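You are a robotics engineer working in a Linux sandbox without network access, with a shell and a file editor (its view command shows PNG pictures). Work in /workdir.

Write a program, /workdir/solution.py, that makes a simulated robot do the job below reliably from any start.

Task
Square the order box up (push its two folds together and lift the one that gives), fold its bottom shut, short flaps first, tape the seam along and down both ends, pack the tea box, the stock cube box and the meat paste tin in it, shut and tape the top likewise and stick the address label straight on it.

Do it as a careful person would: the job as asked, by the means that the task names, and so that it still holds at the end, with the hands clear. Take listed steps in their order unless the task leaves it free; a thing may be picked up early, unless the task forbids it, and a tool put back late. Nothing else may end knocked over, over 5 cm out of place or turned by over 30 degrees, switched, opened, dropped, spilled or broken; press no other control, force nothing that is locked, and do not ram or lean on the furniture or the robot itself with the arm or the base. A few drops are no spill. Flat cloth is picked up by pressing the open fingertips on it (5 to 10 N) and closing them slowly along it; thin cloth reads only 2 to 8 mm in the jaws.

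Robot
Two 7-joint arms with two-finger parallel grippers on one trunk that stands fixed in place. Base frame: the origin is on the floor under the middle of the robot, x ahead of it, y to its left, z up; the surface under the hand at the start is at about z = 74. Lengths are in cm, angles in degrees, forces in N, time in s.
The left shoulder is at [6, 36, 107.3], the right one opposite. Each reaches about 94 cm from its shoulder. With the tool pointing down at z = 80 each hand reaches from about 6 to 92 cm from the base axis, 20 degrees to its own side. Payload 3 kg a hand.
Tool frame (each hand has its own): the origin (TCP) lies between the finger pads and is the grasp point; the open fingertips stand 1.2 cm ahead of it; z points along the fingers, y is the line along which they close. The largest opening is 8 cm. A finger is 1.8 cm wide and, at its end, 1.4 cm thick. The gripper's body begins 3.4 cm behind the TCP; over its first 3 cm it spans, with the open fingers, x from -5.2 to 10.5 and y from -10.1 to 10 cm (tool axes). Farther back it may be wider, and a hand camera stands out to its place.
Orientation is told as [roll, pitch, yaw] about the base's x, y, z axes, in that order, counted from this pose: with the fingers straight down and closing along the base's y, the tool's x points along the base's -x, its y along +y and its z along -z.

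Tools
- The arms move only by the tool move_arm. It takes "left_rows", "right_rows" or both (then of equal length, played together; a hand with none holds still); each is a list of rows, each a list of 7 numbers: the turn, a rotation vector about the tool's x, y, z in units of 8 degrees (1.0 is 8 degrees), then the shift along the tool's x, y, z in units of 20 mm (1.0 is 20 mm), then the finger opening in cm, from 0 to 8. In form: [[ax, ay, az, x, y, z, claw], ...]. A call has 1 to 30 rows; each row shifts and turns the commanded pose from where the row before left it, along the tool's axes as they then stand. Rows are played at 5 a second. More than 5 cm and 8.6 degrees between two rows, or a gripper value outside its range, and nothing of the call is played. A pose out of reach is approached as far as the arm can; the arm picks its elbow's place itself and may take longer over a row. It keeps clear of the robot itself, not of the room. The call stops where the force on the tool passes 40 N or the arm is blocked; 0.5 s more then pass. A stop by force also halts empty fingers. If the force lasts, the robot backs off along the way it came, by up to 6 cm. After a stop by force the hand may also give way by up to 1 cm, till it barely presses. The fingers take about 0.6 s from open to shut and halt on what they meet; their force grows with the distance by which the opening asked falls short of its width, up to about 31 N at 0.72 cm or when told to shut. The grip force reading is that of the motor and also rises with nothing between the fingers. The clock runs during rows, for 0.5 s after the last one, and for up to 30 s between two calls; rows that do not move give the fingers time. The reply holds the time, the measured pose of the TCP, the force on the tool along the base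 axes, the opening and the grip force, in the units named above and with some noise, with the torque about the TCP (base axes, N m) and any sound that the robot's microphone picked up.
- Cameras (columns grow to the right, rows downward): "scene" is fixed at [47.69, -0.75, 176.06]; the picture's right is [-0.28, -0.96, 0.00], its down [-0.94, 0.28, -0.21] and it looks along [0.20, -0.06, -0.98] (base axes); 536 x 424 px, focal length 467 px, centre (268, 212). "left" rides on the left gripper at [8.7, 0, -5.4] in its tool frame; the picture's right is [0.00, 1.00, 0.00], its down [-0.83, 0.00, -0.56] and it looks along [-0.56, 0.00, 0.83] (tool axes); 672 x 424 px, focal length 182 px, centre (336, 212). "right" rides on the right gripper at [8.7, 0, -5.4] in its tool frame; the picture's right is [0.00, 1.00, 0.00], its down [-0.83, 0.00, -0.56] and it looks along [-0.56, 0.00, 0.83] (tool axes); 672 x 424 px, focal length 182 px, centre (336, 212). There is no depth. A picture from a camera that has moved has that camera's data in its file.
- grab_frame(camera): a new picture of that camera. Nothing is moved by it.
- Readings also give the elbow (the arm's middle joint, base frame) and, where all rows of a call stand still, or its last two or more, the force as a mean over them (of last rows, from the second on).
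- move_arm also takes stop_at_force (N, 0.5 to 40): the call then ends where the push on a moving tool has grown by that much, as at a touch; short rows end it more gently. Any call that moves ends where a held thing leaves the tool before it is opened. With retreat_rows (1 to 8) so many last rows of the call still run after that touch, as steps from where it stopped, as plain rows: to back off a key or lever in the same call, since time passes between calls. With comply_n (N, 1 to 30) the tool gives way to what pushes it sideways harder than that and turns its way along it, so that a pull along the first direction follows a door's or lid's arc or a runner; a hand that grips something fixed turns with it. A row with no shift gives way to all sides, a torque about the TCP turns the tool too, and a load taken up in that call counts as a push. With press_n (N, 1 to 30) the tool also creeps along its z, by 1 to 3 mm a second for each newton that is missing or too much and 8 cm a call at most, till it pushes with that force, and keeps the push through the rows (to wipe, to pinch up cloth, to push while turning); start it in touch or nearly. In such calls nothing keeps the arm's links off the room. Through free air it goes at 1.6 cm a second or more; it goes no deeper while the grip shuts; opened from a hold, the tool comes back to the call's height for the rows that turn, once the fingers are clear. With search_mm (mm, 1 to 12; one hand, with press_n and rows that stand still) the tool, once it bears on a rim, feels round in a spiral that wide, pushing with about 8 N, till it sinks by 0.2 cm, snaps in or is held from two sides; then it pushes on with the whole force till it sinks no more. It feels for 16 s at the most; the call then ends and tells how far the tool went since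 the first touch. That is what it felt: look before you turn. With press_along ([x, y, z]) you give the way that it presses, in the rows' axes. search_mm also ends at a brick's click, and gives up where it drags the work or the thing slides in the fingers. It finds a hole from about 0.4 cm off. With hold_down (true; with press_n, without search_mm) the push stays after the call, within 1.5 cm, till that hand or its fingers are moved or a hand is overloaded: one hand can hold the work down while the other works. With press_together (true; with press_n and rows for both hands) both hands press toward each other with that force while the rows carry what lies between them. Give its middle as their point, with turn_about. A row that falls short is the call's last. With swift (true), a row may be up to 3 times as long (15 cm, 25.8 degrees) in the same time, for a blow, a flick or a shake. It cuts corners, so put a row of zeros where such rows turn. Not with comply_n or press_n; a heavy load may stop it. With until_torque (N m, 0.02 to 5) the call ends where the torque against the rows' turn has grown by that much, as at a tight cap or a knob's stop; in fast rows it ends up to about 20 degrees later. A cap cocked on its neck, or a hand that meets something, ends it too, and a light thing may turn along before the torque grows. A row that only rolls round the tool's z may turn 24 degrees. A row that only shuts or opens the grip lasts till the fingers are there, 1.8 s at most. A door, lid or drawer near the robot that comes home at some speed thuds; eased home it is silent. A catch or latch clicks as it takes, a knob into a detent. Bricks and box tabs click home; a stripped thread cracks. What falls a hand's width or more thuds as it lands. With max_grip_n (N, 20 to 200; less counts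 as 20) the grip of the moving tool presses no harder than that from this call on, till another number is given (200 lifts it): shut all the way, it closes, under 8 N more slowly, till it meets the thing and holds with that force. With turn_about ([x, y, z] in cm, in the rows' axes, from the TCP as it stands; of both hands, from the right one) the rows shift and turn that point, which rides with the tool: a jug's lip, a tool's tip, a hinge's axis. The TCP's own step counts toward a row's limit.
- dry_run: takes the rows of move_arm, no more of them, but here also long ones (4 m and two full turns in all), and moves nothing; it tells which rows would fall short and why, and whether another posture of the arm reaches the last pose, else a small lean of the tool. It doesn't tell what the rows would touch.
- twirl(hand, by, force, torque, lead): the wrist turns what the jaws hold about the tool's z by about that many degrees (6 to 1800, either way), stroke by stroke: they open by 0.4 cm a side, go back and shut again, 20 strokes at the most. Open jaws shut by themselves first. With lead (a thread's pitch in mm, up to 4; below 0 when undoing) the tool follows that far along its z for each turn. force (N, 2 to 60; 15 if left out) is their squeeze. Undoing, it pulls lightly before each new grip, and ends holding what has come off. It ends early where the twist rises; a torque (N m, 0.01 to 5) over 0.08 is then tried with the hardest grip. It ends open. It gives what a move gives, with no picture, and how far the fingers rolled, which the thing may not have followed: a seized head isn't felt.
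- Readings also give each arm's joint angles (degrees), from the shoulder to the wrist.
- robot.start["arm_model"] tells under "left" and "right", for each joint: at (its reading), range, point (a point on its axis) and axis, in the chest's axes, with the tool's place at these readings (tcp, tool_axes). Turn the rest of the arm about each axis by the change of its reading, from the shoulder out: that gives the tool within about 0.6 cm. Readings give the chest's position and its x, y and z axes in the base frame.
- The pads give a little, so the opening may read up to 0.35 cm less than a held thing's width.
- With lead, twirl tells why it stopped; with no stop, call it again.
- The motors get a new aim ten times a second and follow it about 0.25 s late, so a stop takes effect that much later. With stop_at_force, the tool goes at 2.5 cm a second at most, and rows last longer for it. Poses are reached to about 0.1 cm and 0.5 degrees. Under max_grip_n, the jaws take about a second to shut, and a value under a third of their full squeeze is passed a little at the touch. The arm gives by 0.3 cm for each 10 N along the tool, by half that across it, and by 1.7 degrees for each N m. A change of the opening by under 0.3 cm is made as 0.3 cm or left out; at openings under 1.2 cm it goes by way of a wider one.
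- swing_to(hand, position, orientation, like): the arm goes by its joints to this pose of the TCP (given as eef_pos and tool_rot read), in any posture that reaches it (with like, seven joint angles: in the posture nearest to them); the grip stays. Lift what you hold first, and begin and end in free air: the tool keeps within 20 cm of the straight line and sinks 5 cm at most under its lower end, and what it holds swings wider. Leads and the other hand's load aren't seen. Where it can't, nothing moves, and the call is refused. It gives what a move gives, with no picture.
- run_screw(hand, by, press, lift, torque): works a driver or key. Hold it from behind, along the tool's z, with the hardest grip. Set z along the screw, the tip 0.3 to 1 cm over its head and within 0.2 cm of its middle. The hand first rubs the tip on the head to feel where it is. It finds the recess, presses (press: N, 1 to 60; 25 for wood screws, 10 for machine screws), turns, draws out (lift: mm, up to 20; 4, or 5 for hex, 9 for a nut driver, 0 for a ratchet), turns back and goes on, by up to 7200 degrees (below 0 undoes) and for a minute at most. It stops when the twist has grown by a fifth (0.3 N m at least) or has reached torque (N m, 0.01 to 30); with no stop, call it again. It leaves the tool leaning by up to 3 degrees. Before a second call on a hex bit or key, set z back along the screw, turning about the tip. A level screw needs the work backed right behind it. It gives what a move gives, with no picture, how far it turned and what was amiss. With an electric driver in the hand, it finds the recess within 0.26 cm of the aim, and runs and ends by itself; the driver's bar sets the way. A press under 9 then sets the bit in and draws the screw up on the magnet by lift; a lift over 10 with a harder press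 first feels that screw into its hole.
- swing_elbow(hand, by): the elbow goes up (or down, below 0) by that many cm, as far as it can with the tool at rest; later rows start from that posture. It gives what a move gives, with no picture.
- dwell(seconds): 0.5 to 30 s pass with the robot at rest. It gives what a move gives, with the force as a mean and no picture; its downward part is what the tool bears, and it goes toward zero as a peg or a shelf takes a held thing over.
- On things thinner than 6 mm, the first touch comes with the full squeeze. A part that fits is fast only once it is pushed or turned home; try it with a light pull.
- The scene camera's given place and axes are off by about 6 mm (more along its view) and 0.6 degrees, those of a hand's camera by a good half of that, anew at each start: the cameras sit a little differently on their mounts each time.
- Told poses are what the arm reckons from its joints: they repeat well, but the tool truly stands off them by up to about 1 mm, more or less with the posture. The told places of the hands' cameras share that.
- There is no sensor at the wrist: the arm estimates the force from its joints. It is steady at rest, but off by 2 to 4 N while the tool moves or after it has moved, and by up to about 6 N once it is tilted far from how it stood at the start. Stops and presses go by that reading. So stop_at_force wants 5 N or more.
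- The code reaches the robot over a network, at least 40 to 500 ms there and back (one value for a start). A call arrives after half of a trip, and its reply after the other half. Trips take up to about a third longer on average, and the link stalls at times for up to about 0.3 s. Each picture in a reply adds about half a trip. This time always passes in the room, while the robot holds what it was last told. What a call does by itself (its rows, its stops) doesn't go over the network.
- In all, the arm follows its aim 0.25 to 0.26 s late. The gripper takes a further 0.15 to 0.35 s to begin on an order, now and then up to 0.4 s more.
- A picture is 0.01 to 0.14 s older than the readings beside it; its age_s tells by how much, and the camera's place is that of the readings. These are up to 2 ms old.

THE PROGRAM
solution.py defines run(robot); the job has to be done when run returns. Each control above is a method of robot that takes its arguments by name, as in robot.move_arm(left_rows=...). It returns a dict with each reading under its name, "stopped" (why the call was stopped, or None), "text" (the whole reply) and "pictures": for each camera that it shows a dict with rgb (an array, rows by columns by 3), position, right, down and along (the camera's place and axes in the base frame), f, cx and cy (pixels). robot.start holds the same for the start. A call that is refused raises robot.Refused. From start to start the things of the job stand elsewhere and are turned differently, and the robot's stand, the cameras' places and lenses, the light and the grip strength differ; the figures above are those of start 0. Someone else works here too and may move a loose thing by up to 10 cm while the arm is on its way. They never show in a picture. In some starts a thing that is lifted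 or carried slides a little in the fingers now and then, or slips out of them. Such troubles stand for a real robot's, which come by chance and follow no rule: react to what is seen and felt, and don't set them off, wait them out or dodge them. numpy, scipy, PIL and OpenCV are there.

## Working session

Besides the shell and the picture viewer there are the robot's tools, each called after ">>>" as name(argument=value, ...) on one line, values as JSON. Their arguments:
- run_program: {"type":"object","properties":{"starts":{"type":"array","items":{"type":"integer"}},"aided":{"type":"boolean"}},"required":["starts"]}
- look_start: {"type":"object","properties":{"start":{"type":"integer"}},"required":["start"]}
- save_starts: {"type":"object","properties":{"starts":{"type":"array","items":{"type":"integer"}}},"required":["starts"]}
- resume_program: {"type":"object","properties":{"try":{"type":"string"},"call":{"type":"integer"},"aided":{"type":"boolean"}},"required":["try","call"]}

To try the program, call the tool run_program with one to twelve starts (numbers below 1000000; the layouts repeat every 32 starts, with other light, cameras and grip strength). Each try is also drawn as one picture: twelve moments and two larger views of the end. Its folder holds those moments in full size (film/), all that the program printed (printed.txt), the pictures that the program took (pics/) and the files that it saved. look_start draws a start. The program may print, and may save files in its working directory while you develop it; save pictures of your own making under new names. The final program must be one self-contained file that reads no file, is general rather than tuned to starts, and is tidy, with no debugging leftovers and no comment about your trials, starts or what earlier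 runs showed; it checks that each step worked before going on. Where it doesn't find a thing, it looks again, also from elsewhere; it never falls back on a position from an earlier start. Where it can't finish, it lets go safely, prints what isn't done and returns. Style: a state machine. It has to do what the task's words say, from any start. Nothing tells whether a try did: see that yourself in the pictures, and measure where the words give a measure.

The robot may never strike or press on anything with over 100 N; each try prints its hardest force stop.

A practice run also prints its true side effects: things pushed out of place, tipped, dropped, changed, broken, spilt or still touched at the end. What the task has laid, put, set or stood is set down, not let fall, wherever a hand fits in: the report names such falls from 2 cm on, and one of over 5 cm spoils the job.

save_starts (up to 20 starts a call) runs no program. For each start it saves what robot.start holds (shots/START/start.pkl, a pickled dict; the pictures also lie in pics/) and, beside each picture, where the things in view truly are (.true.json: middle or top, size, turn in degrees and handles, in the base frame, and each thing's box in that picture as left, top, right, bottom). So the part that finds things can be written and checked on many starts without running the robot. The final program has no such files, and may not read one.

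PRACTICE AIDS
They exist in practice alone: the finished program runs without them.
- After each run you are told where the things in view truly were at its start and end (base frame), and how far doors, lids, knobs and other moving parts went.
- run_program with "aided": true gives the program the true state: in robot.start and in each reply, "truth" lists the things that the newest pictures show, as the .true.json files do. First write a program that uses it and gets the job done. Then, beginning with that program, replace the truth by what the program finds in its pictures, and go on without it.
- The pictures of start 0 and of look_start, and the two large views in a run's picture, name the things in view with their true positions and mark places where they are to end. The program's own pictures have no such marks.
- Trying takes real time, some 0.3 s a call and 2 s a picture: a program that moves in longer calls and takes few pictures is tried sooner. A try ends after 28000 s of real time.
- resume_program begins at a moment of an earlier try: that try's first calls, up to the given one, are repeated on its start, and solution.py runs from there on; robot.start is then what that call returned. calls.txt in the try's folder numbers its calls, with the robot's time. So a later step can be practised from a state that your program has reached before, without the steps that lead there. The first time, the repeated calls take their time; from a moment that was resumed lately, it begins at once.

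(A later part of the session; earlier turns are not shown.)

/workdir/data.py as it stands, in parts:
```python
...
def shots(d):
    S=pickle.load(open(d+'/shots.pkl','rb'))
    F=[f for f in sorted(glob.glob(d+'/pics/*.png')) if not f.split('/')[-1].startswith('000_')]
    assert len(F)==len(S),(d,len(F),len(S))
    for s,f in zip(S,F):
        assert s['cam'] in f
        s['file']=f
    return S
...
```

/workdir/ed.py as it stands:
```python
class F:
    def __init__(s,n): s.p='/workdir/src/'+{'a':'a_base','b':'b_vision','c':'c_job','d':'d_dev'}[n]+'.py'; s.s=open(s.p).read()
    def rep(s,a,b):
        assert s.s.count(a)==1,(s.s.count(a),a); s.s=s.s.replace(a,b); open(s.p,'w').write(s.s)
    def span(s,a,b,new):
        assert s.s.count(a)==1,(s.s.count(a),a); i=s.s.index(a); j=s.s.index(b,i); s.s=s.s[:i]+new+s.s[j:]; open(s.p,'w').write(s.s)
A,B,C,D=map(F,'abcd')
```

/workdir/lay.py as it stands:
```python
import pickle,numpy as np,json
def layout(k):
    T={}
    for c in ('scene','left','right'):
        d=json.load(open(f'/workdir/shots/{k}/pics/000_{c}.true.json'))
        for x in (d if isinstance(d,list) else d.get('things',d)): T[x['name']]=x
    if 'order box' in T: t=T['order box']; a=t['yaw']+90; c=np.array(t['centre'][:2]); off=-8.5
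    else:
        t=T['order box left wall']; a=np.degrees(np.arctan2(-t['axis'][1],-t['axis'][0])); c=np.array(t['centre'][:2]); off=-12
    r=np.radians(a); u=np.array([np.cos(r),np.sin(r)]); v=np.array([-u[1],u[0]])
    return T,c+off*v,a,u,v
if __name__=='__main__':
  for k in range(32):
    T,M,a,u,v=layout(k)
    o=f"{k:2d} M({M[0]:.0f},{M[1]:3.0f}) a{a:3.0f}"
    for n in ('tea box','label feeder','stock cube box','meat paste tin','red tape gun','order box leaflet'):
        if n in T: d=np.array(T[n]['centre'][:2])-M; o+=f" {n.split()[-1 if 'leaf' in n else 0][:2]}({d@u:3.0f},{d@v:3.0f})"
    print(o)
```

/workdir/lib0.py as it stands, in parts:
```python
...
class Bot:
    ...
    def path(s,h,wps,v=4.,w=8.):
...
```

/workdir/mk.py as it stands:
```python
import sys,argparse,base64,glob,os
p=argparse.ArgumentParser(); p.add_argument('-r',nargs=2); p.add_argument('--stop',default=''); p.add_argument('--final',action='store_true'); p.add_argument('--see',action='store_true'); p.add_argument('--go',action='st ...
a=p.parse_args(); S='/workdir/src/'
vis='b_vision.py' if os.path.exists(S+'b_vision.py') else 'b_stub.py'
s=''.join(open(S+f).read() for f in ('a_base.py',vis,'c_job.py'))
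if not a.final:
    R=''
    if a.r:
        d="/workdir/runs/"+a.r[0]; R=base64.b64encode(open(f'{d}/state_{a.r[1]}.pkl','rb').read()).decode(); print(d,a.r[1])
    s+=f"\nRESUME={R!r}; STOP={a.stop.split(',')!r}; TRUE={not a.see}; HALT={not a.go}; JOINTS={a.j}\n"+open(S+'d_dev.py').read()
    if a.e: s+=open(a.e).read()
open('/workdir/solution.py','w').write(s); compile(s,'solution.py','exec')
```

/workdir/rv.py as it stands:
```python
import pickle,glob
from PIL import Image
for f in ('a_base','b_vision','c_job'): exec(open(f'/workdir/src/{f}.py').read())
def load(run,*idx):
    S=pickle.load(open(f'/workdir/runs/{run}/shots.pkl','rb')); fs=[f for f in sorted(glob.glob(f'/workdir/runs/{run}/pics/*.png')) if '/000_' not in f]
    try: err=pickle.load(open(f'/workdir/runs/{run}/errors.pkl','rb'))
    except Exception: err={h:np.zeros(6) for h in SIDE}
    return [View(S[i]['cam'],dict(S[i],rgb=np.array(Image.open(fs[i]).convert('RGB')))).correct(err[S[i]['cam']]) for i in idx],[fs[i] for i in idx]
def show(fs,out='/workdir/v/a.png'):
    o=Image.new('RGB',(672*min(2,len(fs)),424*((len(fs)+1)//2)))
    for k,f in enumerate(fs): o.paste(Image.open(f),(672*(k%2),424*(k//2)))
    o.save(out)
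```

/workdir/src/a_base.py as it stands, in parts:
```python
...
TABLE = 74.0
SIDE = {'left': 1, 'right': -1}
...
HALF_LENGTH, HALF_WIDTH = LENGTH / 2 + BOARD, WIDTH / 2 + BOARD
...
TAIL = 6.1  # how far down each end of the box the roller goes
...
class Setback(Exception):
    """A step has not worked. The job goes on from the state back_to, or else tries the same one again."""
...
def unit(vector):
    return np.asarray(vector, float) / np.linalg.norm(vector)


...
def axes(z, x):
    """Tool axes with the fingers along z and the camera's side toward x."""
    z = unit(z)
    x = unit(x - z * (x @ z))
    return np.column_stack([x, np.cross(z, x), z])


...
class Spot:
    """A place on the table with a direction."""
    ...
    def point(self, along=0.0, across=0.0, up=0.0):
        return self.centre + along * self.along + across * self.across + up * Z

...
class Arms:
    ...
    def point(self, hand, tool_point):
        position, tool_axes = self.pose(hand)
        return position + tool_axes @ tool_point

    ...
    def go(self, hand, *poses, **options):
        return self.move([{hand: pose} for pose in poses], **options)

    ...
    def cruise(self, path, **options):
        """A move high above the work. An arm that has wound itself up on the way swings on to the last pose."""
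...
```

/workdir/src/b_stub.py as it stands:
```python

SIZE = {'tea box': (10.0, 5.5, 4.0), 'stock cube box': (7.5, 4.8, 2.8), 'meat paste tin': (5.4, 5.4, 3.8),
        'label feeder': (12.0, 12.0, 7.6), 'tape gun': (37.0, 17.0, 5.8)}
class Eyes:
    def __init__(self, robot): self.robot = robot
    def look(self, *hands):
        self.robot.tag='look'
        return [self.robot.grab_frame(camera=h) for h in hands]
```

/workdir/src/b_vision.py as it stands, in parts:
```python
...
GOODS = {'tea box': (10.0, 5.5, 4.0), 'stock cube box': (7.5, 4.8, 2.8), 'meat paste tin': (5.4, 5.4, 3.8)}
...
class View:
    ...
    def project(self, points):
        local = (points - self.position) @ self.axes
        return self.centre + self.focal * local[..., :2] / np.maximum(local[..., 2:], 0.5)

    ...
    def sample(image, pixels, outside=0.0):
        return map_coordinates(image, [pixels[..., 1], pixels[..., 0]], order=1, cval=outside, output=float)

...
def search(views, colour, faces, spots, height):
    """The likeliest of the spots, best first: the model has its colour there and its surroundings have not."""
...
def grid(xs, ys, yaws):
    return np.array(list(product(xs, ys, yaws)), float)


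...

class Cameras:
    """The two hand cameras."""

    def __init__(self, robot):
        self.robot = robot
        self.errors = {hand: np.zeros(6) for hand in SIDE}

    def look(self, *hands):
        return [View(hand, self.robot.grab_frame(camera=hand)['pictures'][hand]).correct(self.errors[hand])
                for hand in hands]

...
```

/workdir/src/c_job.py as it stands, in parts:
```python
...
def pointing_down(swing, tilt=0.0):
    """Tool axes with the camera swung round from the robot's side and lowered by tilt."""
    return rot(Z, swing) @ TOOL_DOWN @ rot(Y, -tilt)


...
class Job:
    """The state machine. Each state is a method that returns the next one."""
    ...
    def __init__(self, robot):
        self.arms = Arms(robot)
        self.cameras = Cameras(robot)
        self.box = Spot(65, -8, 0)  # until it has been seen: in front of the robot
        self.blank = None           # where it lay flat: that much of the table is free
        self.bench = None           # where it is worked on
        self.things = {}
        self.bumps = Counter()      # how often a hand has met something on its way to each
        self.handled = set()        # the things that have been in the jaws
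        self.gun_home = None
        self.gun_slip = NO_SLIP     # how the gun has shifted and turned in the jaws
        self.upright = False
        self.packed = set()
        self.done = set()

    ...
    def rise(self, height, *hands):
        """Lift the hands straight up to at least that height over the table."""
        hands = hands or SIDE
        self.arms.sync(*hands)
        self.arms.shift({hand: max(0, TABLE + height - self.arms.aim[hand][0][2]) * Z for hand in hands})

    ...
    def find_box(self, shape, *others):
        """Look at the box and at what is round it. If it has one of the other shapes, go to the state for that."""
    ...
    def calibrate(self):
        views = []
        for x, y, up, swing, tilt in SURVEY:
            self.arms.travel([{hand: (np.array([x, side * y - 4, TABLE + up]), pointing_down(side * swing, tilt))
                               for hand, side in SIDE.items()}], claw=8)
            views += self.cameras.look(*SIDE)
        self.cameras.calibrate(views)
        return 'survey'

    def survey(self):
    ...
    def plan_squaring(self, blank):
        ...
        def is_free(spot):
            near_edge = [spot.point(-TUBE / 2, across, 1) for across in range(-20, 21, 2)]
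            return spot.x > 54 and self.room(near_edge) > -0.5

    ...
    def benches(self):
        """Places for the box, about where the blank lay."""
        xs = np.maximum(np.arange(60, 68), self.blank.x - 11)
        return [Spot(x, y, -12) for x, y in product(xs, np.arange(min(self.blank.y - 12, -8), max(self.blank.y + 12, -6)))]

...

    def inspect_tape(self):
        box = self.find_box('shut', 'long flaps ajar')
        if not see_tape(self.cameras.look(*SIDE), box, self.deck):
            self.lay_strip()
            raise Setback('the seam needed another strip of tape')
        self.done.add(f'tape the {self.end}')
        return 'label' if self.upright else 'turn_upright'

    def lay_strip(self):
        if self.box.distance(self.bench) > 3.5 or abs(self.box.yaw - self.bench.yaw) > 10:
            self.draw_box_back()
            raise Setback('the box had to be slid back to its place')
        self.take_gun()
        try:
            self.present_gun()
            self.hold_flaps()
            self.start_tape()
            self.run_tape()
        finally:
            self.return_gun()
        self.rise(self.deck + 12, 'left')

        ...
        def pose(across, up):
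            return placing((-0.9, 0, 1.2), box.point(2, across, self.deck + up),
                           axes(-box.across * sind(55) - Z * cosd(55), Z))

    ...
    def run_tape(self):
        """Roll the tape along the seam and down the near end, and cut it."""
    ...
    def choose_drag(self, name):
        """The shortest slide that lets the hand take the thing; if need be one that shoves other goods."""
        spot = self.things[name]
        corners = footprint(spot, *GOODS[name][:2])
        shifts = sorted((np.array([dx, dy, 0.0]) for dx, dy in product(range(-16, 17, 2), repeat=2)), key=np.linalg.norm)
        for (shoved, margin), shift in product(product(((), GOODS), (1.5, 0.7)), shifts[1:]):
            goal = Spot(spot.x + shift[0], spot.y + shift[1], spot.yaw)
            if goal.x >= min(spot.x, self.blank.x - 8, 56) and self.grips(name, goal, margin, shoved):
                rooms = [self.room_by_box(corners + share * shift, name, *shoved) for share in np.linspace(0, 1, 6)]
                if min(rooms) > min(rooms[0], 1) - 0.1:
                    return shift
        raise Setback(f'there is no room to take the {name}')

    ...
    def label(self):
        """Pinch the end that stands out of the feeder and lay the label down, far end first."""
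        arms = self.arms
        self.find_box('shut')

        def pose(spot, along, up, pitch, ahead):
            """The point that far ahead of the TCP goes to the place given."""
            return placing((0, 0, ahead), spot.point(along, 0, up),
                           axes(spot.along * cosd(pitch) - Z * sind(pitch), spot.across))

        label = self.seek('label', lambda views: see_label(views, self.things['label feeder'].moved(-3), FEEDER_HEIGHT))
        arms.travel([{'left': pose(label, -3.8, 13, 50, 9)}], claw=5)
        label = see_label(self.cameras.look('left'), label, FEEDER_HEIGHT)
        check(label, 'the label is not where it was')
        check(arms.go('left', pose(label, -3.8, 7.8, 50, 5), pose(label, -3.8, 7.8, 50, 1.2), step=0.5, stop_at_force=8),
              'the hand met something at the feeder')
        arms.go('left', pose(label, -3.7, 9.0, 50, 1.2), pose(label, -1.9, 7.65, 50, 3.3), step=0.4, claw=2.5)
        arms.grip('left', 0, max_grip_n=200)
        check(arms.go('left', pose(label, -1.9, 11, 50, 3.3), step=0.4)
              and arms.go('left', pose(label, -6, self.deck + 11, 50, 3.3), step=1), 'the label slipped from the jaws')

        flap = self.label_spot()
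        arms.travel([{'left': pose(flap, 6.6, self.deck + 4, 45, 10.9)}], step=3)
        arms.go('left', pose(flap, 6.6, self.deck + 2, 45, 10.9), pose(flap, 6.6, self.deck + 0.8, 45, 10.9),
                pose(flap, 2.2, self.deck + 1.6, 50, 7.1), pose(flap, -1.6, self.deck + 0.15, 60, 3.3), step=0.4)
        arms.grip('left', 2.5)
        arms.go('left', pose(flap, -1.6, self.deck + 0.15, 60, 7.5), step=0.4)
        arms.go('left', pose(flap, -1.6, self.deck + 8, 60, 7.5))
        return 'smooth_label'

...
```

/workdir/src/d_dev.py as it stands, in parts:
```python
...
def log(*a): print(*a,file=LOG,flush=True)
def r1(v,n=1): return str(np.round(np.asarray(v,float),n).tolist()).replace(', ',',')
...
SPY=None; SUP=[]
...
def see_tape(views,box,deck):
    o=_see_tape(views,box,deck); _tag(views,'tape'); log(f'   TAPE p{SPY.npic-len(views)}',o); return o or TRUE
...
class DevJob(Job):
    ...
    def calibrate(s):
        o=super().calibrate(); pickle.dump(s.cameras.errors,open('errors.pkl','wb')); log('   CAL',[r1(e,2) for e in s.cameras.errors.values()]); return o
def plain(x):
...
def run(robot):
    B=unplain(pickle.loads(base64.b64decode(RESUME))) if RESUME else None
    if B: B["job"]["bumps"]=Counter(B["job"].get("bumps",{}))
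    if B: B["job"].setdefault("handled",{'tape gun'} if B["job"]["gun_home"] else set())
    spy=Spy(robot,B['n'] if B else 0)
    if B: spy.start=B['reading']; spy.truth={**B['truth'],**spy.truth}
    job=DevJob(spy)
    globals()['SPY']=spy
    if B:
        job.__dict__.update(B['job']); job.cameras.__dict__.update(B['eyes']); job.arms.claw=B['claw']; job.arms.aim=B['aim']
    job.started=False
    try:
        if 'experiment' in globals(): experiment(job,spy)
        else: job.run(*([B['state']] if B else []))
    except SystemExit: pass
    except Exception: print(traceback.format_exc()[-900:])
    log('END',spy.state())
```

View /workdir/v/a.png

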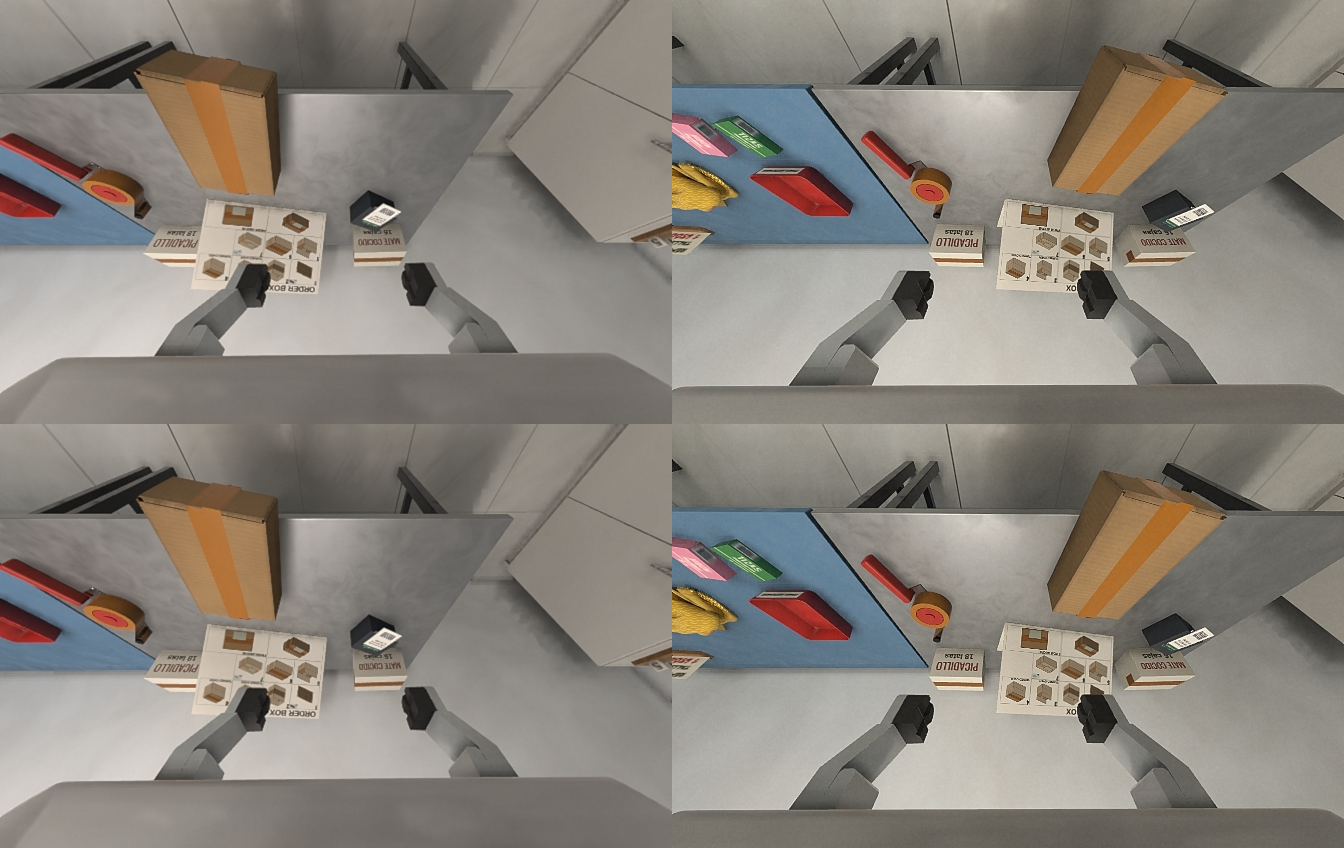

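```bash
cd /workdir; cat > evt.py <<'E'
exec(open('/workdir/rv.py').read())
import re,os
CASES=[]
for d in sorted(glob.glob('/workdir/runs/0[6-9]*_start*')+glob.glob('/workdir/runs/1*_start*')):
    if not os.path.exists(d+'/shots.pkl') or not os.path.exists(d+'/errors.pkl'): continue
    L=open(d+'/log.txt').read().split('\n'); box=None
    for l in L:
        m=re.search(r'BOX p(\d+) .*-> ([a-z ]+)\[([-\d.,]+)\]',l)
        if m: box=Spot(*map(float,m.group(3).split(',')[:3])); bp=int(m.group(1)); shape=m.group(2)
        m=re.search(r'TAPE p(\d+) (\w+)',l)
        if m and box:
            S=pickle.load(open(d+'/shots.pkl','rb')); deck=10.64 if S[bp]['tag'].endswith(':1') else 18.87
            CASES.append((os.path.basename(d),int(m.group(1)),box,deck,m.group(2)))
def diffs(view,box,points,beside=6):
    st=lambda a:view.sample(view.strength,view.project(points+a*box.across),np.nan)
    return np.minimum(st(-.6),st(.6))-np.fmin(st(-beside),st(beside))
if __name__=='__main__':
  for run,p,box,deck,res in CASES:
    try: V,fs=load(run,p,p+1)
    except Exception as e: continue
    top=[diffs(v,box,np.array([box.point(a,0,deck) for a in range(-11,12)])) for v in V]
    end=[diffs(v,box,np.array([box.point(-HALF_LENGTH,0,deck-a) for a in (1,1.5,2,2.5,3)])) for v in V]
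    print(run,p,int(deck),res[0],'top',[round(float(np.nanpercentile(t,12)),2) for t in top],'end',[round(float(np.sort(t)[1]),2) for t in end])
E
python evt.py 2>&1 | awk '{printf "%s%s", $0, (NR%2?"  ||  ":"\n")}' | tail -45
```

```text
064_start29 47 18 T top [0.28, 0.35] end [0.27, 0.09]  ||  064_start29 95 10 T top [0.33, 0.4] end [0.17, 0.06]
064_start3 47 18 T top [0.28, 0.35] end [0.18, 0.06]  ||  064_start5 49 18 T top [0.3, 0.36] end [0.28, 0.06]
064_start5 107 10 F top [0.31, 0.4] end [0.06, -0.03]  ||  067_start0 47 18 T top [0.27, 0.31] end [0.24, 0.14]
067_start0 91 10 T top [0.29, 0.36] end [0.24, 0.05]  ||  067_start1 47 18 T top [0.28, 0.36] end [0.24, 0.06]
067_start16 58 18 T top [0.29, 0.39] end [0.31, 0.21]  ||  067_start3 47 18 T top [0.28, 0.35] end [0.2, 0.09]
067_start4 47 18 T top [0.29, 0.36] end [0.24, 0.12]  ||  067_start4 91 10 T top [0.31, 0.38] end [0.19, 0.02]
067_start6 54 18 F top [0.32, 0.38] end [0.01, 0.01]  ||  075_start40 45 18 T top [0.23, 0.29] end [0.18, 0.01]
075_start40 88 10 T top [0.32, 0.39] end [0.15, 0.04]  ||  075_start42 45 18 T top [0.27, 0.34] end [0.25, 0.1]
075_start42 98 10 T top [0.32, 0.38] end [0.24, 0.09]  ||  075_start44 45 18 T top [0.26, 0.3] end [0.18, 0.1]
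075_start44 96 10 T top [0.27, 0.37] end [0.19, 0.07]  ||  075_start46 45 18 T top [0.3, 0.36] end [0.34, 0.15]
075_start46 88 10 T top [0.34, 0.4] end [0.17, 0.05]  ||  075_start47 46 18 T top [0.28, 0.35] end [0.27, 0.06]
075_start47 93 10 T top [0.35, 0.42] end [0.15, 0.04]  ||  075_start48 54 18 F top [-0.02, -0.01] end [-0.01, 0.19]
075_start48 62 18 F top [-0.02, -0.02] end [-0.0, 0.21]  ||  075_start55 49 18 T top [0.27, 0.33] end [0.17, 0.05]
075_start61 45 18 T top [0.29, 0.37] end [0.27, 0.05]  ||  075_start61 88 10 T top [0.33, 0.41] end [0.14, 0.06]
075_start63 45 18 T top [0.31, 0.36] end [0.23, 0.11]  ||  075_start63 90 10 T top [0.33, 0.4] end [0.22, 0.05]
085_start34 45 18 T top [0.29, 0.36] end [0.22, 0.06]  ||  085_start34 88 10 T top [0.33, 0.39] end [0.14, 0.05]
085_start41 53 18 T top [0.31, 0.37] end [0.32, 0.09]  ||  085_start41 92 10 T top [0.35, 0.41] end [0.17, 0.06]
085_start43 46 18 T top [0.27, 0.33] end [0.24, 0.1]  ||  085_start43 86 10 T top [0.28, 0.38] end [0.11, 0.01]
085_start50 45 18 T top [0.31, 0.38] end [0.24, 0.04]  ||  085_start50 89 10 F top [0.32, 0.43] end [0.06, -0.02]
085_start50 96 10 F top [0.32, 0.43] end [0.06, -0.05]  ||  085_start50 103 10 F top [0.31, 0.42] end [0.05, -0.05]
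085_start50 110 10 F top [0.3, 0.42] end [0.01, -0.08]  ||  085_start50 117 10 T top [0.33, 0.43] end [0.1, -0.01]
085_start52 45 18 T top [0.28, 0.34] end [0.17, 0.08]  ||  085_start52 89 10 T top [0.3, 0.39] end [0.21, 0.06]
085_start53 46 18 T top [0.29, 0.37] end [0.3, 0.1]  ||  085_start53 90 10 T top [0.34, 0.42] end [0.17, 0.05]
085_start54 45 18 T top [0.29, 0.36] end [0.24, 0.12]  ||  085_start54 92 10 T top [0.31, 0.39] end [0.2, 0.04]
085_start56 45 18 T top [0.32, 0.38] end [0.26, 0.11]  ||  085_start56 84 10 T top [0.34, 0.41] end [0.22, 0.06]
085_start58 45 18 T top [0.3, 0.38] end [0.26, 0.1]  ||  085_start58 88 10 T top [0.34, 0.42] end [0.2, 0.02]
085_start59 45 18 T top [0.3, 0.37] end [0.22, 0.07]  ||  085_start59 90 10 T top [0.31, 0.42] end [0.1, 0.03]
085_start60 46 18 T top [0.3, 0.37] end [0.26, 0.05]  ||  085_start60 86 10 T top [0.32, 0.42] end [0.11, 0.03]
```

```bash
cd /workdir; grep -n -B8 -A6 "SETBACK" runs/085_start52/log.txt | cut -c1-200 | head -30; grep -h "heard" runs/085_start{34,43,52,54}/log.txt | grep "r\[3[0-9]" | sed 's/ F.*heard//' | awk '{$1="";$2="";printf "%s;",$0}' | cut -c1-1500; python - <<'E'
from ed import *
C.span("    def inspect_tape(self):","    def lay_strip(self):",'''    def inspect_tape(self):
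        box = self.find_box('shut', 'long flaps ajar')
        views = self.cameras.look(*SIDE)
        self.arms.cruise([{'left': (box.point(-HALF_LENGTH - 13, 5, self.deck + up), pointing_down(box.yaw, 25))}
                          for up in (17, 10)])
        views += self.cameras.look('left')
        self.rise(self.deck + 17, 'left')
        if see_tape(views, box, self.deck):
            self.done.add(f'tape the {self.end}')
        elif self.strips[self.end] < 3:
            self.lay_strip()
            raise Setback('the seam needed another strip of tape')
        return 'label' if self.upright else 'turn_upright'

''')
C.rep("""            self.run_tape()
        finally:""","""            self.run_tape()
            self.strips[self.end] += 1
        finally:""")
C.rep("""        self.upright = False
        self.packed""","""        self.strips = Counter()     # of tape, on each end of the box
        self.upright = False
        self.packed""")
C.rep("""        arms.go('left', pose(label, -3.7, 9.0, 50, 1.2), pose(label, -1.9, 7.65, 50, 3.3), step=0.4, claw=2.5)
""","""        arms.go('left', pose(label, -3.1, 8.2, 50, 1.2), pose(label, -3.1, 9.3, 50, 1.2), step=0.3)
        arms.go('left', pose(label, -1.9, 7.65, 50, 3.3), step=0.2, claw=2.5)
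""")
D.rep("""    if B: B["job"].setdefault""","""    if B: B["job"]["strips"]=Counter(B["job"].get("strips",{}))
    if B: B["job"].setdefault""")
E
python mk.py -r 085_start50 385 --see
```

```text
199-209 t392 l[49.0,10.0,39.0] F[-1,1,0] w8.00 r[49.0,-34.1,39.0] F[0,0,0] w7.96  
200-   THING p57 meat paste tin [49.5,-31.1,-0.0] [1.0,1.0] err[0.1,-0.0,-0.0] ([49.4, -31.1, 75.9], 5.0, 0)
201-212 t395 r[48.9,-31.5,23.2] F[-1,-1,0] w7.96  
202-213 swing right [5, -16, 0, 156, 21, 28, -52]
203-214 t398 r[48.9,-31.6,14.2] F[0,-1,0] w7.96  
204-   THING p59 meat paste tin [49.4,-31.2,-0.0] [1.0] err[-0.0,-0.1,-0.0] ([49.4, -31.1, 75.9], 5.0, 0)
205-216 t400 r[48.9,-31.7,7.3] F[-1,-1,1] w7.96  
206-217 t402 r[48.9,-31.7,5.2] F[0,0,2] w7.96 TOUCH 
207:SETBACK the hand met something on its way to the meat paste tin
208-218 t403 l[49.0,10.0,39.0] F[0,1,1] w8.00  
209-219 t404 r[48.9,-31.8,5.2] F[0,0,1] w7.96  
210-220 t406 l[49.0,10.0,39.0] F[0,2,1] w8.00 r[49.0,-31.7,25.5] F[0,0,-1] w7.96  
211-== pack call 220 t406
212-221 t409 l[49.0,9.9,39.0] F[-1,2,1] w8.00 r[49.0,-34.0,39.1] F[0,-1,-1] w7.96  
213-   things tea[0.87,0.65]err[-0.1,-0.1,-0.6] meat[1.0,1.0]err[-0.0,0.0,-0.4] MOVED 5.3 tape[0.98,0.98]err[0.1,-0.1,0.2] label[0.95,0.41]err[0.2,0.3,-88.4]
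  r[34.2,-1.2,26.5]: rip;  r[32.8,-0.9,24.7]: rip;  r[33.2,-0.9,19.7]: rip;  r[34.3,-2.4,18.1]: rip;  r[32.7,-2.1,16.4]: rip;  r[33.2,-2.1,11.4]: rip, snap, rip;  r[34.0,-1.1,26.7]: rip;  r[32.7,-0.7,25.0]: rip;  r[33.2,-1.0,19.8]: rip;  r[39.9,-27.1,37.4]: snap;  r[33.9,-1.0,18.3]: rip;  r[32.5,-0.7,16.7]: rip;  r[32.9,-0.9,11.5]: rip, snap, rip;  r[38.8,-26.9,29.3]: snap;  r[35.2,-5.7,26.3]: rip;  r[33.6,-5.4,24.6]: rip;  r[33.9,-5.5,19.6]: rip;  r[34.1,-2.6,18.2]: rip;  r[32.5,-2.3,16.5]: rip;  r[32.7,-2.3,11.4]: rip, snap, rip;  r[34.6,-1.0,26.5]: rip;  r[33.1,-0.7,24.7]: rip;  r[33.5,-0.8,19.6]: rip;  r[34.6,-1.1,18.0]: rip;  r[32.8,-0.7,16.4]: rip;  r[33.3,-1.0,11.3]: rip, snap, rip;
/workdir/runs/085_start50 385
```

>>> resume_program(try="085_start50", call=385, aided=true)

```text
start 50: the program ran to its end; ended at 895 s after 70 calls; force stops 0; side effects: none; picture: runs/086_start50/film.png
truly, at the start (base frame, cm): order box middle [67.3, -2.3, 74.2], turned -85.0 degrees; tea box middle [66.0, 17.2, 76.0], turned 7.0 degrees; order box inside top [62.8, -2.7, 82.8], turned -85.0 degrees; stock cube box middle [79.9, -35.3, 75.4], turned -53.0 degrees; meat paste tin middle [66.6, -34.3, 75.9], turned 91.0 degrees; address label middle [88.0, 28.7, 81.5], turned -122.0 degrees; order box back bottom flap middle [59.5, -20.1, 75.2], turned to 0.0 degrees (shut 90.0, open 0.0); order box right bottom flap middle [60.2, -23.5, 74.5], turned to -0.0 degrees (shut 90.0, open 0.0); order box front bottom flap middle [57.9, -3.1, 74.2], turned to 0.0 degrees (shut 90.0, open 0.0); order box back wall middle [68.8, -19.2, 75.2], turned to 178.0 degrees (shut 90.0, open 0.0); order box left bottom flap middle [58.0, 0.4, 74.9], turned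 to 0.0 degrees (shut 90.0, open 0.0); order box right wall middle [69.1, -22.7, 74.5], turned to 2.0 degrees (shut 90.0, open 0.0); order box left wall middle [67.0, 1.2, 74.9], turned to 2.0 degrees (shut 90.0, open 0.0); label feeder middle [90.2, 27.4, 77.7], turned -122.0 degrees; order box back top flap middle [78.1, -18.4, 75.2], turned to 0.0 degrees (shut 90.0, open 0.0); order box right top flap middle [78.1, -21.9, 74.5], turned to -0.0 degrees (shut 90.0, open 0.0)
truly, at the end (base frame, cm): order box middle [59.7, -16.5, 79.2], turned 168.0 degrees; address label middle [62.9, -4.2, 84.5], turned -103.0 degrees; order box right top flap middle [53.7, -6.2, 83.9], turned to 90.0 degrees (shut 90.0, open 0.0); order box front top flap middle [60.7, -12.3, 84.3], turned to 90.2 degrees (shut 90.0, open 0.0); order box back top flap middle [62.1, -3.6, 84.3], turned to 90.2 degrees (shut 90.0, open 0.0); order box right wall middle [49.5, -5.3, 79.2], turned to 88.6 degrees (shut 90.0, open 0.0); order box back wall middle [63.1, 0.6, 79.2], turned to 91.4 degrees (shut 90.0, open 0.0); order box left top flap middle [69.1, -9.7, 83.2], turned to 99.1 degrees (shut 90.0, open 0.0)
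truly, parts that move: order box back bottom flap turns from 90 (shut) to 0 (open) degrees: 0 at the start, 0 to 90.3 on the way, 90 at the end; order box right bottom flap turns from 90 (shut) to 0 (open) degrees: -0 at the start, -0 to 156.2 on the way, 89.7 at the end; order box front bottom flap turns from 90 (shut) to 0 (open) degrees: 0 at the start, 0 to 90.4 on the way, 90 at the end; order box back wall turns from 90 (shut) to 0 (open) degrees: 178 at the start, 46.8 to 178 on the way, 91.4 at the end; order box left bottom flap turns from 90 (shut) to 0 (open) degrees: 0 at the start, 0 to 165.1 on the way, 89.7 at the end; order box right wall turns from 90 (shut) to 0 (open) degrees: 2 at the start, 2 to 133.2 on the way, 88.6 at the end; order box left wall turns from 90 (shut) to 0 (open) degrees: 2 at the start, 2 to 133.2 on the way, 88.6 at the end; order box back top flap turns from 90 (shut) to 0 (open) degrees: 0 at the start, -0.5 to 90.3 on the way, 90.2 at the end
The order is packed, taped and labelled.
```

```bash
cd /workdir; cut -c1-170 runs/086_start50/log.txt | head -26; ls runs/086_start50/pics | grep png | tr '\n' ' '; python - <<'E'
exec(open('/workdir/rv.py').read())
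import shutil; shutil.copy('runs/085_start50/errors.pkl','runs/086_start50/errors.pkl')
fs=[f for f in sorted(glob.glob('runs/086_start50/pics/*.png')) if '/000_' not in f]
S=pickle.load(open('runs/086_start50/shots.pkl','rb')); print(len(fs),len(S))
show(fs[4:5])
E
```

```text
== inspect_tape call 385 t780
386 t784 l[49.0,14.0,39.0] F[1,1,0] w7.98 r[49.0,-30.0,38.9] F[1,-1,0] w8.01  
   things tape[0.97,0.98]err[0.0,-0.2,0.2] label[0.91,0.78]err[0.2,0.2,-89.7]
   BOX p0 shut -> shut[61.1,-8.1,-11.2] [0.83,0.91][0.77,0.87] err[0.0,-0.2,0.4] bbf90 btf90 fbf90 ftf90 lbf90 ltf99 lw89 rbf90 rtf90 ([59.5, -16.5, 79.2], 168.0, 90)
391 t788 l[37.0,1.7,20.6] F[0,0,1] w7.98  
392 swing left [1, -11, 47, 154, -30, 15, 66]
394 t792 l[37.1,1.7,27.7] F[0,0,2] w7.98  
   TAPE p2 True
== label call 394 t792
395 t794 l[49.1,13.9,39.1] F[0,0,1] w7.98 r[49.0,-30.1,39.0] F[1,0,0] w8.01  
   things tape[0.96,0.98]err[0.1,-0.2,0.4] label[0.9,0.81]err[0.2,0.2,-89.9]
   BOX p5 shut -> shut[61.1,-8.2,-12.0] [0.85,0.87] err[0.0,-0.3,-0.4] bbf90 btf90 fbf90 ftf90 lbf90 ltf99 lw89 rbf90 rtf90 ([59.5, -16.5, 79.2], 168.0, 90)
398 t796 l[49.0,13.7,38.9] F[0,0,2] w7.98 r[49.0,-30.2,39.0] F[1,0,-1] w8.01  
   LABEL p7 [87.5,28.4,-31.0] [1.0,1.0] err[-0.3,-0.5,1.0] ([88.0, 28.7, 81.5], -122.0, 0)
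401 t801 l[79.1,33.5,20.0] F[-2,1,2] w5.04  
   LABEL p9 [87.8,28.7,-31.7] [0.85] err[-0.2,-0.1,0.3] ([88.0, 28.7, 81.5], -122.0, 0)
403 t808 l[83.8,31.4,8.7] F[-1,1,3] w5.04  
404 t810 l[84.4,31.0,10.2] F[0,3,1] w5.04  
405 t812 l[84.3,31.1,10.2] F[0,1,0] w2.66  
406 t813 l[84.3,31.1,10.3] F[2,0,4] w0.03 g22  
407 t816 l[84.3,31.2,13.6] F[0,1,2] w0.03 g24  
408 t819 l[80.7,33.2,24.3] F[-1,2,2] w0.03 g23  
409 t823 l[60.8,-3.7,22.6] F[0,1,1] w0.03 g23  
410 t824 l[60.8,-3.7,22.3] F[-2,3,3] w0.03 g23  
411 t829 l[58.8,-3.3,13.7] F[-2,2,4] w0.03 g23  
412 t831 l[58.8,-3.3,13.6] F[0,2,2] w2.55  
438_left.png 439_right.png 440_left.png 441_right.png 445_left.png 448_left.png 449_right.png 451_left.png 452_right.png 454_left.png 470_left.png 471_right.png 472_left.png 473_right.png 506_left.png 507_right.png 508_left.png 509_right.png 18 18
```

View /workdir/v/a.png

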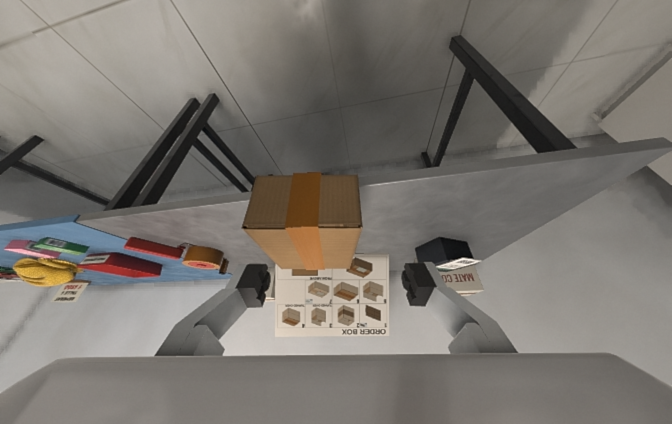

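```bash
cd /workdir; python - <<'E'
exec(open('/workdir/rv.py').read())
V,fs=load('086_start50',4); v=V[0]
def back(px):
    r=v.axes@np.array([*(np.array(px)-v.centre)/v.focal,1]); return np.round(v.position+r*(74-v.position[2])/r[2],1)
print([back(p) for p in ((100,219),(240,197),(400,180),(600,154))])
from lay import layout
import json
for k in range(32):
    T,M,a,u,w=layout(k)
    o=[(n,T[n]['centre'][:2],T[n].get('yaw')) for n in ('order box leaflet','tin case','tea case') if n in T]
    print(k,np.round(M).astype(int).tolist(),' '.join(f"{n[:9]}{c}{y}" for n,c,y in o), 'minx',min(T[n]['centre'][0] for n in GOODS))
E
```

```text
[array([ 54.7, -61. ,  74. ]), array([ 53. , -21.2,  74. ]), array([53.8, 10.6, 74. ]), array([53.4, 40.3, 74. ])]
0 [66, -11]  minx 49.4
1 [73, -5]  minx 61.4
2 [68, -4]  minx 55.9
3 [60, -14]  minx 54.3
4 [62, -17]  minx 49.6
5 [72, -5]  minx 66.6
6 [63, 1] order box[94.9, -5.9]-84.0 minx 52.8
7 [71, -17]  minx 55.2
8 [74, -19]  minx 64.7
9 [69, -2]  minx 61.0
10 [64, -9]  minx 55.1
11 [63, -12]  minx 56.2
12 [57, -21]  minx 55.0
13 [68, 1]  minx 55.4
14 [66, 5]  minx 66.2
15 [74, -4]  minx 73.6
16 [73, -22]  minx 50.0
17 [61, -22]  minx 59.7
18 [68, -11]  minx 66.0
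19 [74, -9]  minx 65.8
20 [68, -20]  minx 49.4
21 [68, -4]  minx 53.5
22 [66, -9]  minx 62.9
23 [67, -20]  minx 52.8
24 [62, -3]  minx 50.8
25 [64, -14]  minx 54.5
26 [64, -4]  minx 56.0
27 [66, -10]  minx 64.6
28 [68, -12]  minx 56.9
29 [72, -11]  minx 58.2
30 [60, -9]  minx 51.4
31 [64, 2]  minx 51.9
```

```bash
cd /workdir; cat > eve.py <<'E'
exec(open('/workdir/rv.py').read())
import os,re
from lay import layout
def edge(views):
    xs=np.arange(30,66,0.25); ys=np.arange(-60,41,2.0); best=[]
    for slope in np.arange(-0.2,0.201,0.01):
        pts=np.stack(np.broadcast_arrays(xs[:,None]+slope*ys,ys,TABLE),-1)
        g=np.array([np.abs(v.sample(v.light,v.project(pts+0.4*X),np.nan)-v.sample(v.light,v.project(pts-0.4*X),np.nan)) for v in views])
        s=np.nanmedian(np.nanmean(g,0),1); s=np.nan_to_num(s); best.append((s.max(),xs[s.argmax()],slope,np.sort(s)[-12]))
    return np.round(max(best),2)
if __name__=='__main__':
  import warnings; warnings.simplefilter('ignore')
  seen={}
  for d in sorted(glob.glob('/workdir/runs/0[6-9]*_start*'),reverse=True):
    k=int(d.split('start')[1])%32
    if k in seen or not os.path.exists(d+'/state_0.pkl') or not os.path.exists(d+'/errors.pkl'): continue
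    try: V,fs=load(os.path.basename(d),*range(12))
    except Exception: continue
    seen[k]=edge(V)
  for k in sorted(seen): M=layout(k)[1]; print(k,np.round(M).tolist(),seen[k].tolist(),round(M[0]-seen[k][1]-seen[k][2]*M[1],1))
E
python eve.py
```

```text
0 [66.0, -11.0] [0.24, 44.5, 0.0, 0.03] 21.2
1 [73.0, -5.0] [0.22, 54.5, 0.0, 0.04] 18.5
2 [68.0, -4.0] [0.21, 49.75, 0.0, 0.03] 18.0
3 [60.0, -14.0] [0.28, 44.25, 0.0, 0.03] 15.3
4 [62.0, -17.0] [0.29, 44.75, 0.0, 0.04] 17.3
5 [72.0, -5.0] [0.22, 54.5, 0.0, 0.04] 17.0
6 [63.0, 1.0] [0.26, 44.75, 0.0, 0.03] 18.5
7 [71.0, -17.0] [0.21, 49.75, 0.0, 0.04] 21.5
8 [74.0, -19.0] [0.19, 54.5, 0.0, 0.06] 19.0
9 [69.0, -2.0] [0.19, 49.5, 0.0, 0.04] 19.7
10 [64.0, -9.0] [0.24, 44.75, 0.0, 0.04] 18.8
11 [63.0, -12.0] [0.27, 49.75, 0.0, 0.04] 13.7
12 [57.0, -21.0] [0.22, 41.0, -0.07, 0.06] 14.1
14 [66.0, 5.0] [0.21, 49.5, 0.0, 0.03] 16.4
15 [74.0, -4.0] [0.24, 54.5, 0.0, 0.05] 19.0
16 [73.0, -22.0] [0.24, 44.75, 0.0, 0.03] 27.9
18 [68.0, -11.0] [0.25, 54.5, 0.0, 0.04] 13.5
19 [74.0, -9.0] [0.2, 54.5, 0.0, 0.05] 19.0
20 [68.0, -20.0] [0.26, 44.5, 0.0, 0.03] 23.1
21 [68.0, -4.0] [0.21, 49.5, 0.0, 0.05] 19.0
22 [66.0, -9.0] [0.24, 44.5, 0.0, 0.03] 21.3
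23 [67.0, -20.0] [0.24, 44.5, 0.0, 0.03] 22.8
24 [62.0, -3.0] [0.22, 44.5, 0.0, 0.03] 17.6
25 [64.0, -14.0] [0.27, 44.75, 0.0, 0.03] 18.8
26 [64.0, -4.0] [0.23, 44.5, 0.0, 0.05] 19.0
27 [66.0, -10.0] [0.21, 49.75, 0.0, 0.03] 16.3
28 [68.0, -12.0] [0.24, 49.75, 0.0, 0.03] 17.8
29 [72.0, -11.0] [0.22, 49.5, 0.0, 0.05] 22.1
31 [64.0, 2.0] [0.25, 44.5, 0.0, 0.03] 19.5
```

```bash
cd /workdir; python - <<'E'
from ed import *
B.rep('''class Cameras:''','''def see_table_edge(views):
    """The x of the table's near edge: there the light changes all along a line, in every view."""
    xs = np.arange(30, 66, 0.25)
    points = grid(xs, np.arange(-50, 41, 2), [TABLE])
    steps = [np.abs(view.sample(view.light, view.project(points + 0.4 * X), np.nan)
                    - view.sample(view.light, view.project(points - 0.4 * X), np.nan)) for view in views]
    mean = np.nansum(steps, axis=0) / np.maximum(np.isfinite(steps).sum(axis=0), 3)
    return xs[np.median(mean.reshape(len(xs), -1), axis=1).argmax()]


class Cameras:''')
C.rep("""        self.cameras.calibrate(views)
""","""        self.cameras.calibrate(views)
        self.table_edge = see_table_edge(views)
""")
C.rep("""        self.blank = None           # where it lay flat: that much of the table is free
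""","""        self.table_edge = None
        self.blank = None           # where it lay flat: that much of the table is free
""")
C.rep("return spot.x > 54 and","return spot.x > max(54, self.table_edge + 5) and")
C.rep("xs = np.maximum(np.arange(60, 68), self.blank.x - 11)","xs = np.unique(np.maximum(np.arange(60, 68), self.table_edge + 8))")
C.rep("if goal.x >= min(spot.x, self.blank.x - 8, 56) and","if goal.x >= min(spot.x, self.table_edge + 6) and")
D.rep("log('   CAL',","log('   CAL',s.table_edge,")
D.rep("""    if B: B["job"].setdefault""","""    if B and B["job"].get("blank"): B["job"].setdefault("table_edge",B["job"]["blank"].x-19)
    if B: B["job"].setdefault""")
E
cat > eve.py <<'E'
exec(open('/workdir/rv.py').read())
import os,json
seen={}
for d in sorted(glob.glob('/workdir/runs/0[6-9]*_start*'),reverse=True):
    k=int(d.split('start')[1])%32
    if k in seen or not os.path.exists(d+'/state_0.pkl') or not os.path.exists(d+'/errors.pkl'): continue
    try: V,fs=load(os.path.basename(d),*range(12))
    except Exception: continue
    seen[k]=float(see_table_edge(V))
print(dict(sorted(seen.items()))); json.dump(seen,open('edges.json','w'))
E
python eve.py; python - <<'E'
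import glob,re
for d in sorted(glob.glob('/workdir/runs/085_*')):
    L=open(d+'/log.txt').read().split('\n'); o=''
    idx=[i for i,l in enumerate(L) if re.search(r' r\[3[0-5]\.\d,[-\d.]+,(19|20|11)\.\d\]',l) and 'rip' in l]
    for i in idx[:2]:
        o+=' | '+' '.join((re.search(r'F(\[.*?\])',l).group(1).split(',')[0][1:]+('S' if 'snap' in l else '')+('r' if 'rip' in l else '')) for l in L[i:i+7] if ' r[' in l)+' '+re.search(r'g\d+',L[i]).group(0)
    print(d[-7:],o)
E
```

```text
{0: 44.5, 1: 54.5, 2: 49.75, 3: 44.5, 4: 44.5, 5: 54.5, 6: 44.75, 7: 49.75, 8: 54.5, 9: 49.5, 10: 44.75, 11: 49.75, 12: 44.5, 14: 49.5, 15: 54.5, 16: 44.75, 18: 54.5, 19: 54.5, 20: 44.75, 21: 49.5, 22: 44.5, 23: 44.5, 24: 44.5, 25: 44.75, 26: 44.5, 27: 49.5, 28: 49.75, 29: 49.5, 31: 44.75}
start34  | -6r -1 -2S 3 2 0 1 g36 | -4Sr -2 -4S 3 1 2 1 g35
start41  | -9r -6 -7S -2 -4 -1 -1 g28 | -9Sr -7 -6S -2 -3 -1 0 g28
start43  | -4r 1 -3 -8 -7 2 2S g21 | -4Sr 0 1 -5 -10 4 2S g21
start50  | -7r -1 -2S 0 0 1 1 g23 | -7Sr -1 -1 -7 -8 0 0S g23
start51 
start52  | -8r -4 -4S -2 -2 -1 0 g42 | -8Sr -4 -7S -2 -2 -2 -1 g42
start53  | -8r -1 -1S 0 0 0 -1 g22 | -6Sr -2 -4 -10 -11 -1 -1S g22
start54  | -6r -4 -2S 2 1 1 1 g42 | -7Sr -1 -1S 2 1 0 0 g42
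start56  | -6r 0 -1S 2 1 -2 -2 g30 | -6Sr -2 -2S 2 0 -1 0 g30
start58  | -6r 2 0 -6S 2 2 1 g23 | -6Sr 1 -1 -4 -9 2 0S g22
start59  | -4r 2 1S 3 3 1 0 g32 | -6Sr 2 1S 4 3 0 0 g33
start60  | -9r -4 -4 -12 -11 -1 -4S g21 | -8Sr -3 -3 -8 -11 0 -3S g21
```

```bash
cd /workdir; grep "^==" runs/085_start60/log.txt | tr '\n' ';'; cat > e.py <<'E'

_roll=Job.roll
def roll(s,*pts,**k):
    o=_roll(s,*pts,**k)
    if pts[-1][1]==-TAIL and pts[-1][0]<0 or pts[-1][0]==7.5 or pts[-1][0]==-10:
        s.cameras.look('right'); t=SPY.truth['red tape gun']; p,R=s.arms.pose('right')
        c,h=[(np.array(q)-p)@R for q in (t['centre'],t['handles'][0])]; d=unit((h-c)*(1,0,1))
        log('   GUN',pts[-1],'handle',r1(h),'centre',r1(c),'model',r1(s.gun_slip[0]),round(np.degrees(np.arctan2(s.gun_slip[1][0,2],s.gun_slip[1][0,0])),1),t['yaw'],t['tilt'],r1(s.arms.reading['right_tool_rot']))
    return o
Job.roll=roll
E
python mk.py -r 085_start60 $(grep "^== tape" runs/085_start60/log.txt | head -1 | awk '{print $4}') --stop turn_upright -e e.py
```

```text
== calibrate call 0 t0;== survey call 18 t13;== square call 36 t24;== stand_on_end call 51 t63;== fold_short_flaps call 66 t94;== fold_long_flaps call 80 t123;== tape call 99 t163;== inspect_tape call 168 t305;== turn_upright call 174 t313;== pack call 192 t356;== pack call 214 t396;== pack call 236 t434;== fold_short_flaps call 258 t471;== fold_long_flaps call 282 t512;== tape call 301 t545;== inspect_tape call 373 t688;== label call 379 t696;== smooth_label call 397 t728;/workdir/runs/085_start60 99
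```

>>> resume_program(try="085_start60", call=99, aided=true)

```text
start 60: the program ran to its end; ended at 321 s after 91 calls; force stops 0; side effects: none; picture: runs/087_start60/film.png
truly, at the start (base frame, cm): order box middle [69.2, -4.0, 74.2], turned -101.0 degrees; tea box middle [61.0, 26.0, 76.0], turned -29.0 degrees; order box inside top [64.8, -3.2, 82.8], turned -101.0 degrees; stock cube box middle [71.9, -38.2, 75.4], turned -148.0 degrees; meat paste tin middle [56.9, -40.2, 75.9], turned 148.0 degrees; address label middle [78.8, 20.4, 81.5], turned -64.0 degrees; order box back bottom flap middle [56.7, -18.9, 75.2], turned to 0.0 degrees (shut 90.0, open 0.0); order box back wall middle [65.9, -20.7, 75.2], turned to 178.0 degrees (shut 90.0, open 0.0); label feeder middle [81.2, 21.6, 77.7], turned -64.0 degrees; order box back top flap middle [75.1, -22.5, 75.2], turned to 0.0 degrees (shut 90.0, open 0.0); order box left bottom flap middle [61.0, 1.2, 74.9], turned to 0.0 degrees (shut 90.0, open 0.0); order box front bottom flap middle [59.9, -2.2, 74.2], turned to 0.0 degrees (shut 90.0, open 0.0); order box left wall middle [69.8, -0.6, 74.9], turned to 2.0 degrees (shut 90.0, open 0.0); order box left top flap middle [78.7, -2.3, 74.9], turned to 0.0 degrees (shut 90.0, open 0.0); order box front top flap middle [78.4, -5.8, 74.2], turned to 0.0 degrees (shut 90.0, open 0.0)
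truly, at the end (base frame, cm): order box middle [60.7, -16.4, 87.6], turned -12.0 degrees; tea box middle [61.0, 26.0, 76.0], turned -29.0 degrees; order box inside top [62.5, -7.9, 92.1], turned -12.0 degrees; stock cube box middle [71.9, -38.2, 75.4], turned -148.0 degrees; meat paste tin middle [56.9, -40.2, 75.9], turned 148.0 degrees; address label middle [78.8, 20.4, 81.5], turned -64.0 degrees; order box left bottom flap middle [55.1, -6.5, 92.3], turned to 91.0 degrees (shut 90.0, open 0.0); order box left wall middle [50.9, -5.5, 87.6], turned to 87.7 degrees (shut 90.0, open 0.0); order box front bottom flap middle [61.6, -12.2, 92.7], turned to 90.2 degrees (shut 90.0, open 0.0); order box back bottom flap middle [64.0, -3.8, 92.7], turned to 90.4 degrees (shut 90.0, open 0.0); order box back wall middle [64.9, 0.5, 87.6], turned to 92.3 degrees (shut 90.0, open 0.0); order box left top flap middle [50.9, -5.5, 78.7], turned to -0.0 degrees (shut 90.0, open 0.0); order box right bottom flap middle [70.5, -9.4, 92.0], turned to 94.8 degrees (shut 90.0, open 0.0); order box front top flap middle [60.7, -16.3, 78.3], turned to 1.0 degrees (shut 90.0, open 0.0); order box back top flap middle [64.8, 0.4, 78.3], turned to 0.6 degrees (shut 90.0, open 0.0); order box right wall middle [74.7, -10.4, 87.6], turned to 87.7 degrees (shut 90.0, open 0.0)
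truly, parts that move: order box back bottom flap turns from 90 (shut) to 0 (open) degrees: 0 at the start, -1.5 to 90.4 on the way, 90.4 at the end; order box back wall turns from 90 (shut) to 0 (open) degrees: 178 at the start, 48 to 178 on the way, 92.3 at the end; order box back top flap turns from 90 (shut) to 0 (open) degrees: 0 at the start, 0 to 0.8 on the way, 0.6 at the end; order box left bottom flap turns from 90 (shut) to 0 (open) degrees: 0 at the start, 0 to 157.2 on the way, 91 at the end; order box front bottom flap turns from 90 (shut) to 0 (open) degrees: 0 at the start, -1.5 to 90.3 on the way, 90.2 at the end; order box left wall turns from 90 (shut) to 0 (open) degrees: 2 at the start, 2 to 132 on the way, 87.7 at the end; order box left top flap turns from 90 (shut) to 0 (open) degrees: 0 at the start, 0 to 0 on the way, -0 at the end; order box front top flap turns from 90 (shut) to 0 (open) degrees: 0 at the start, 0 to 1.2 on the way, 1 at the end
```

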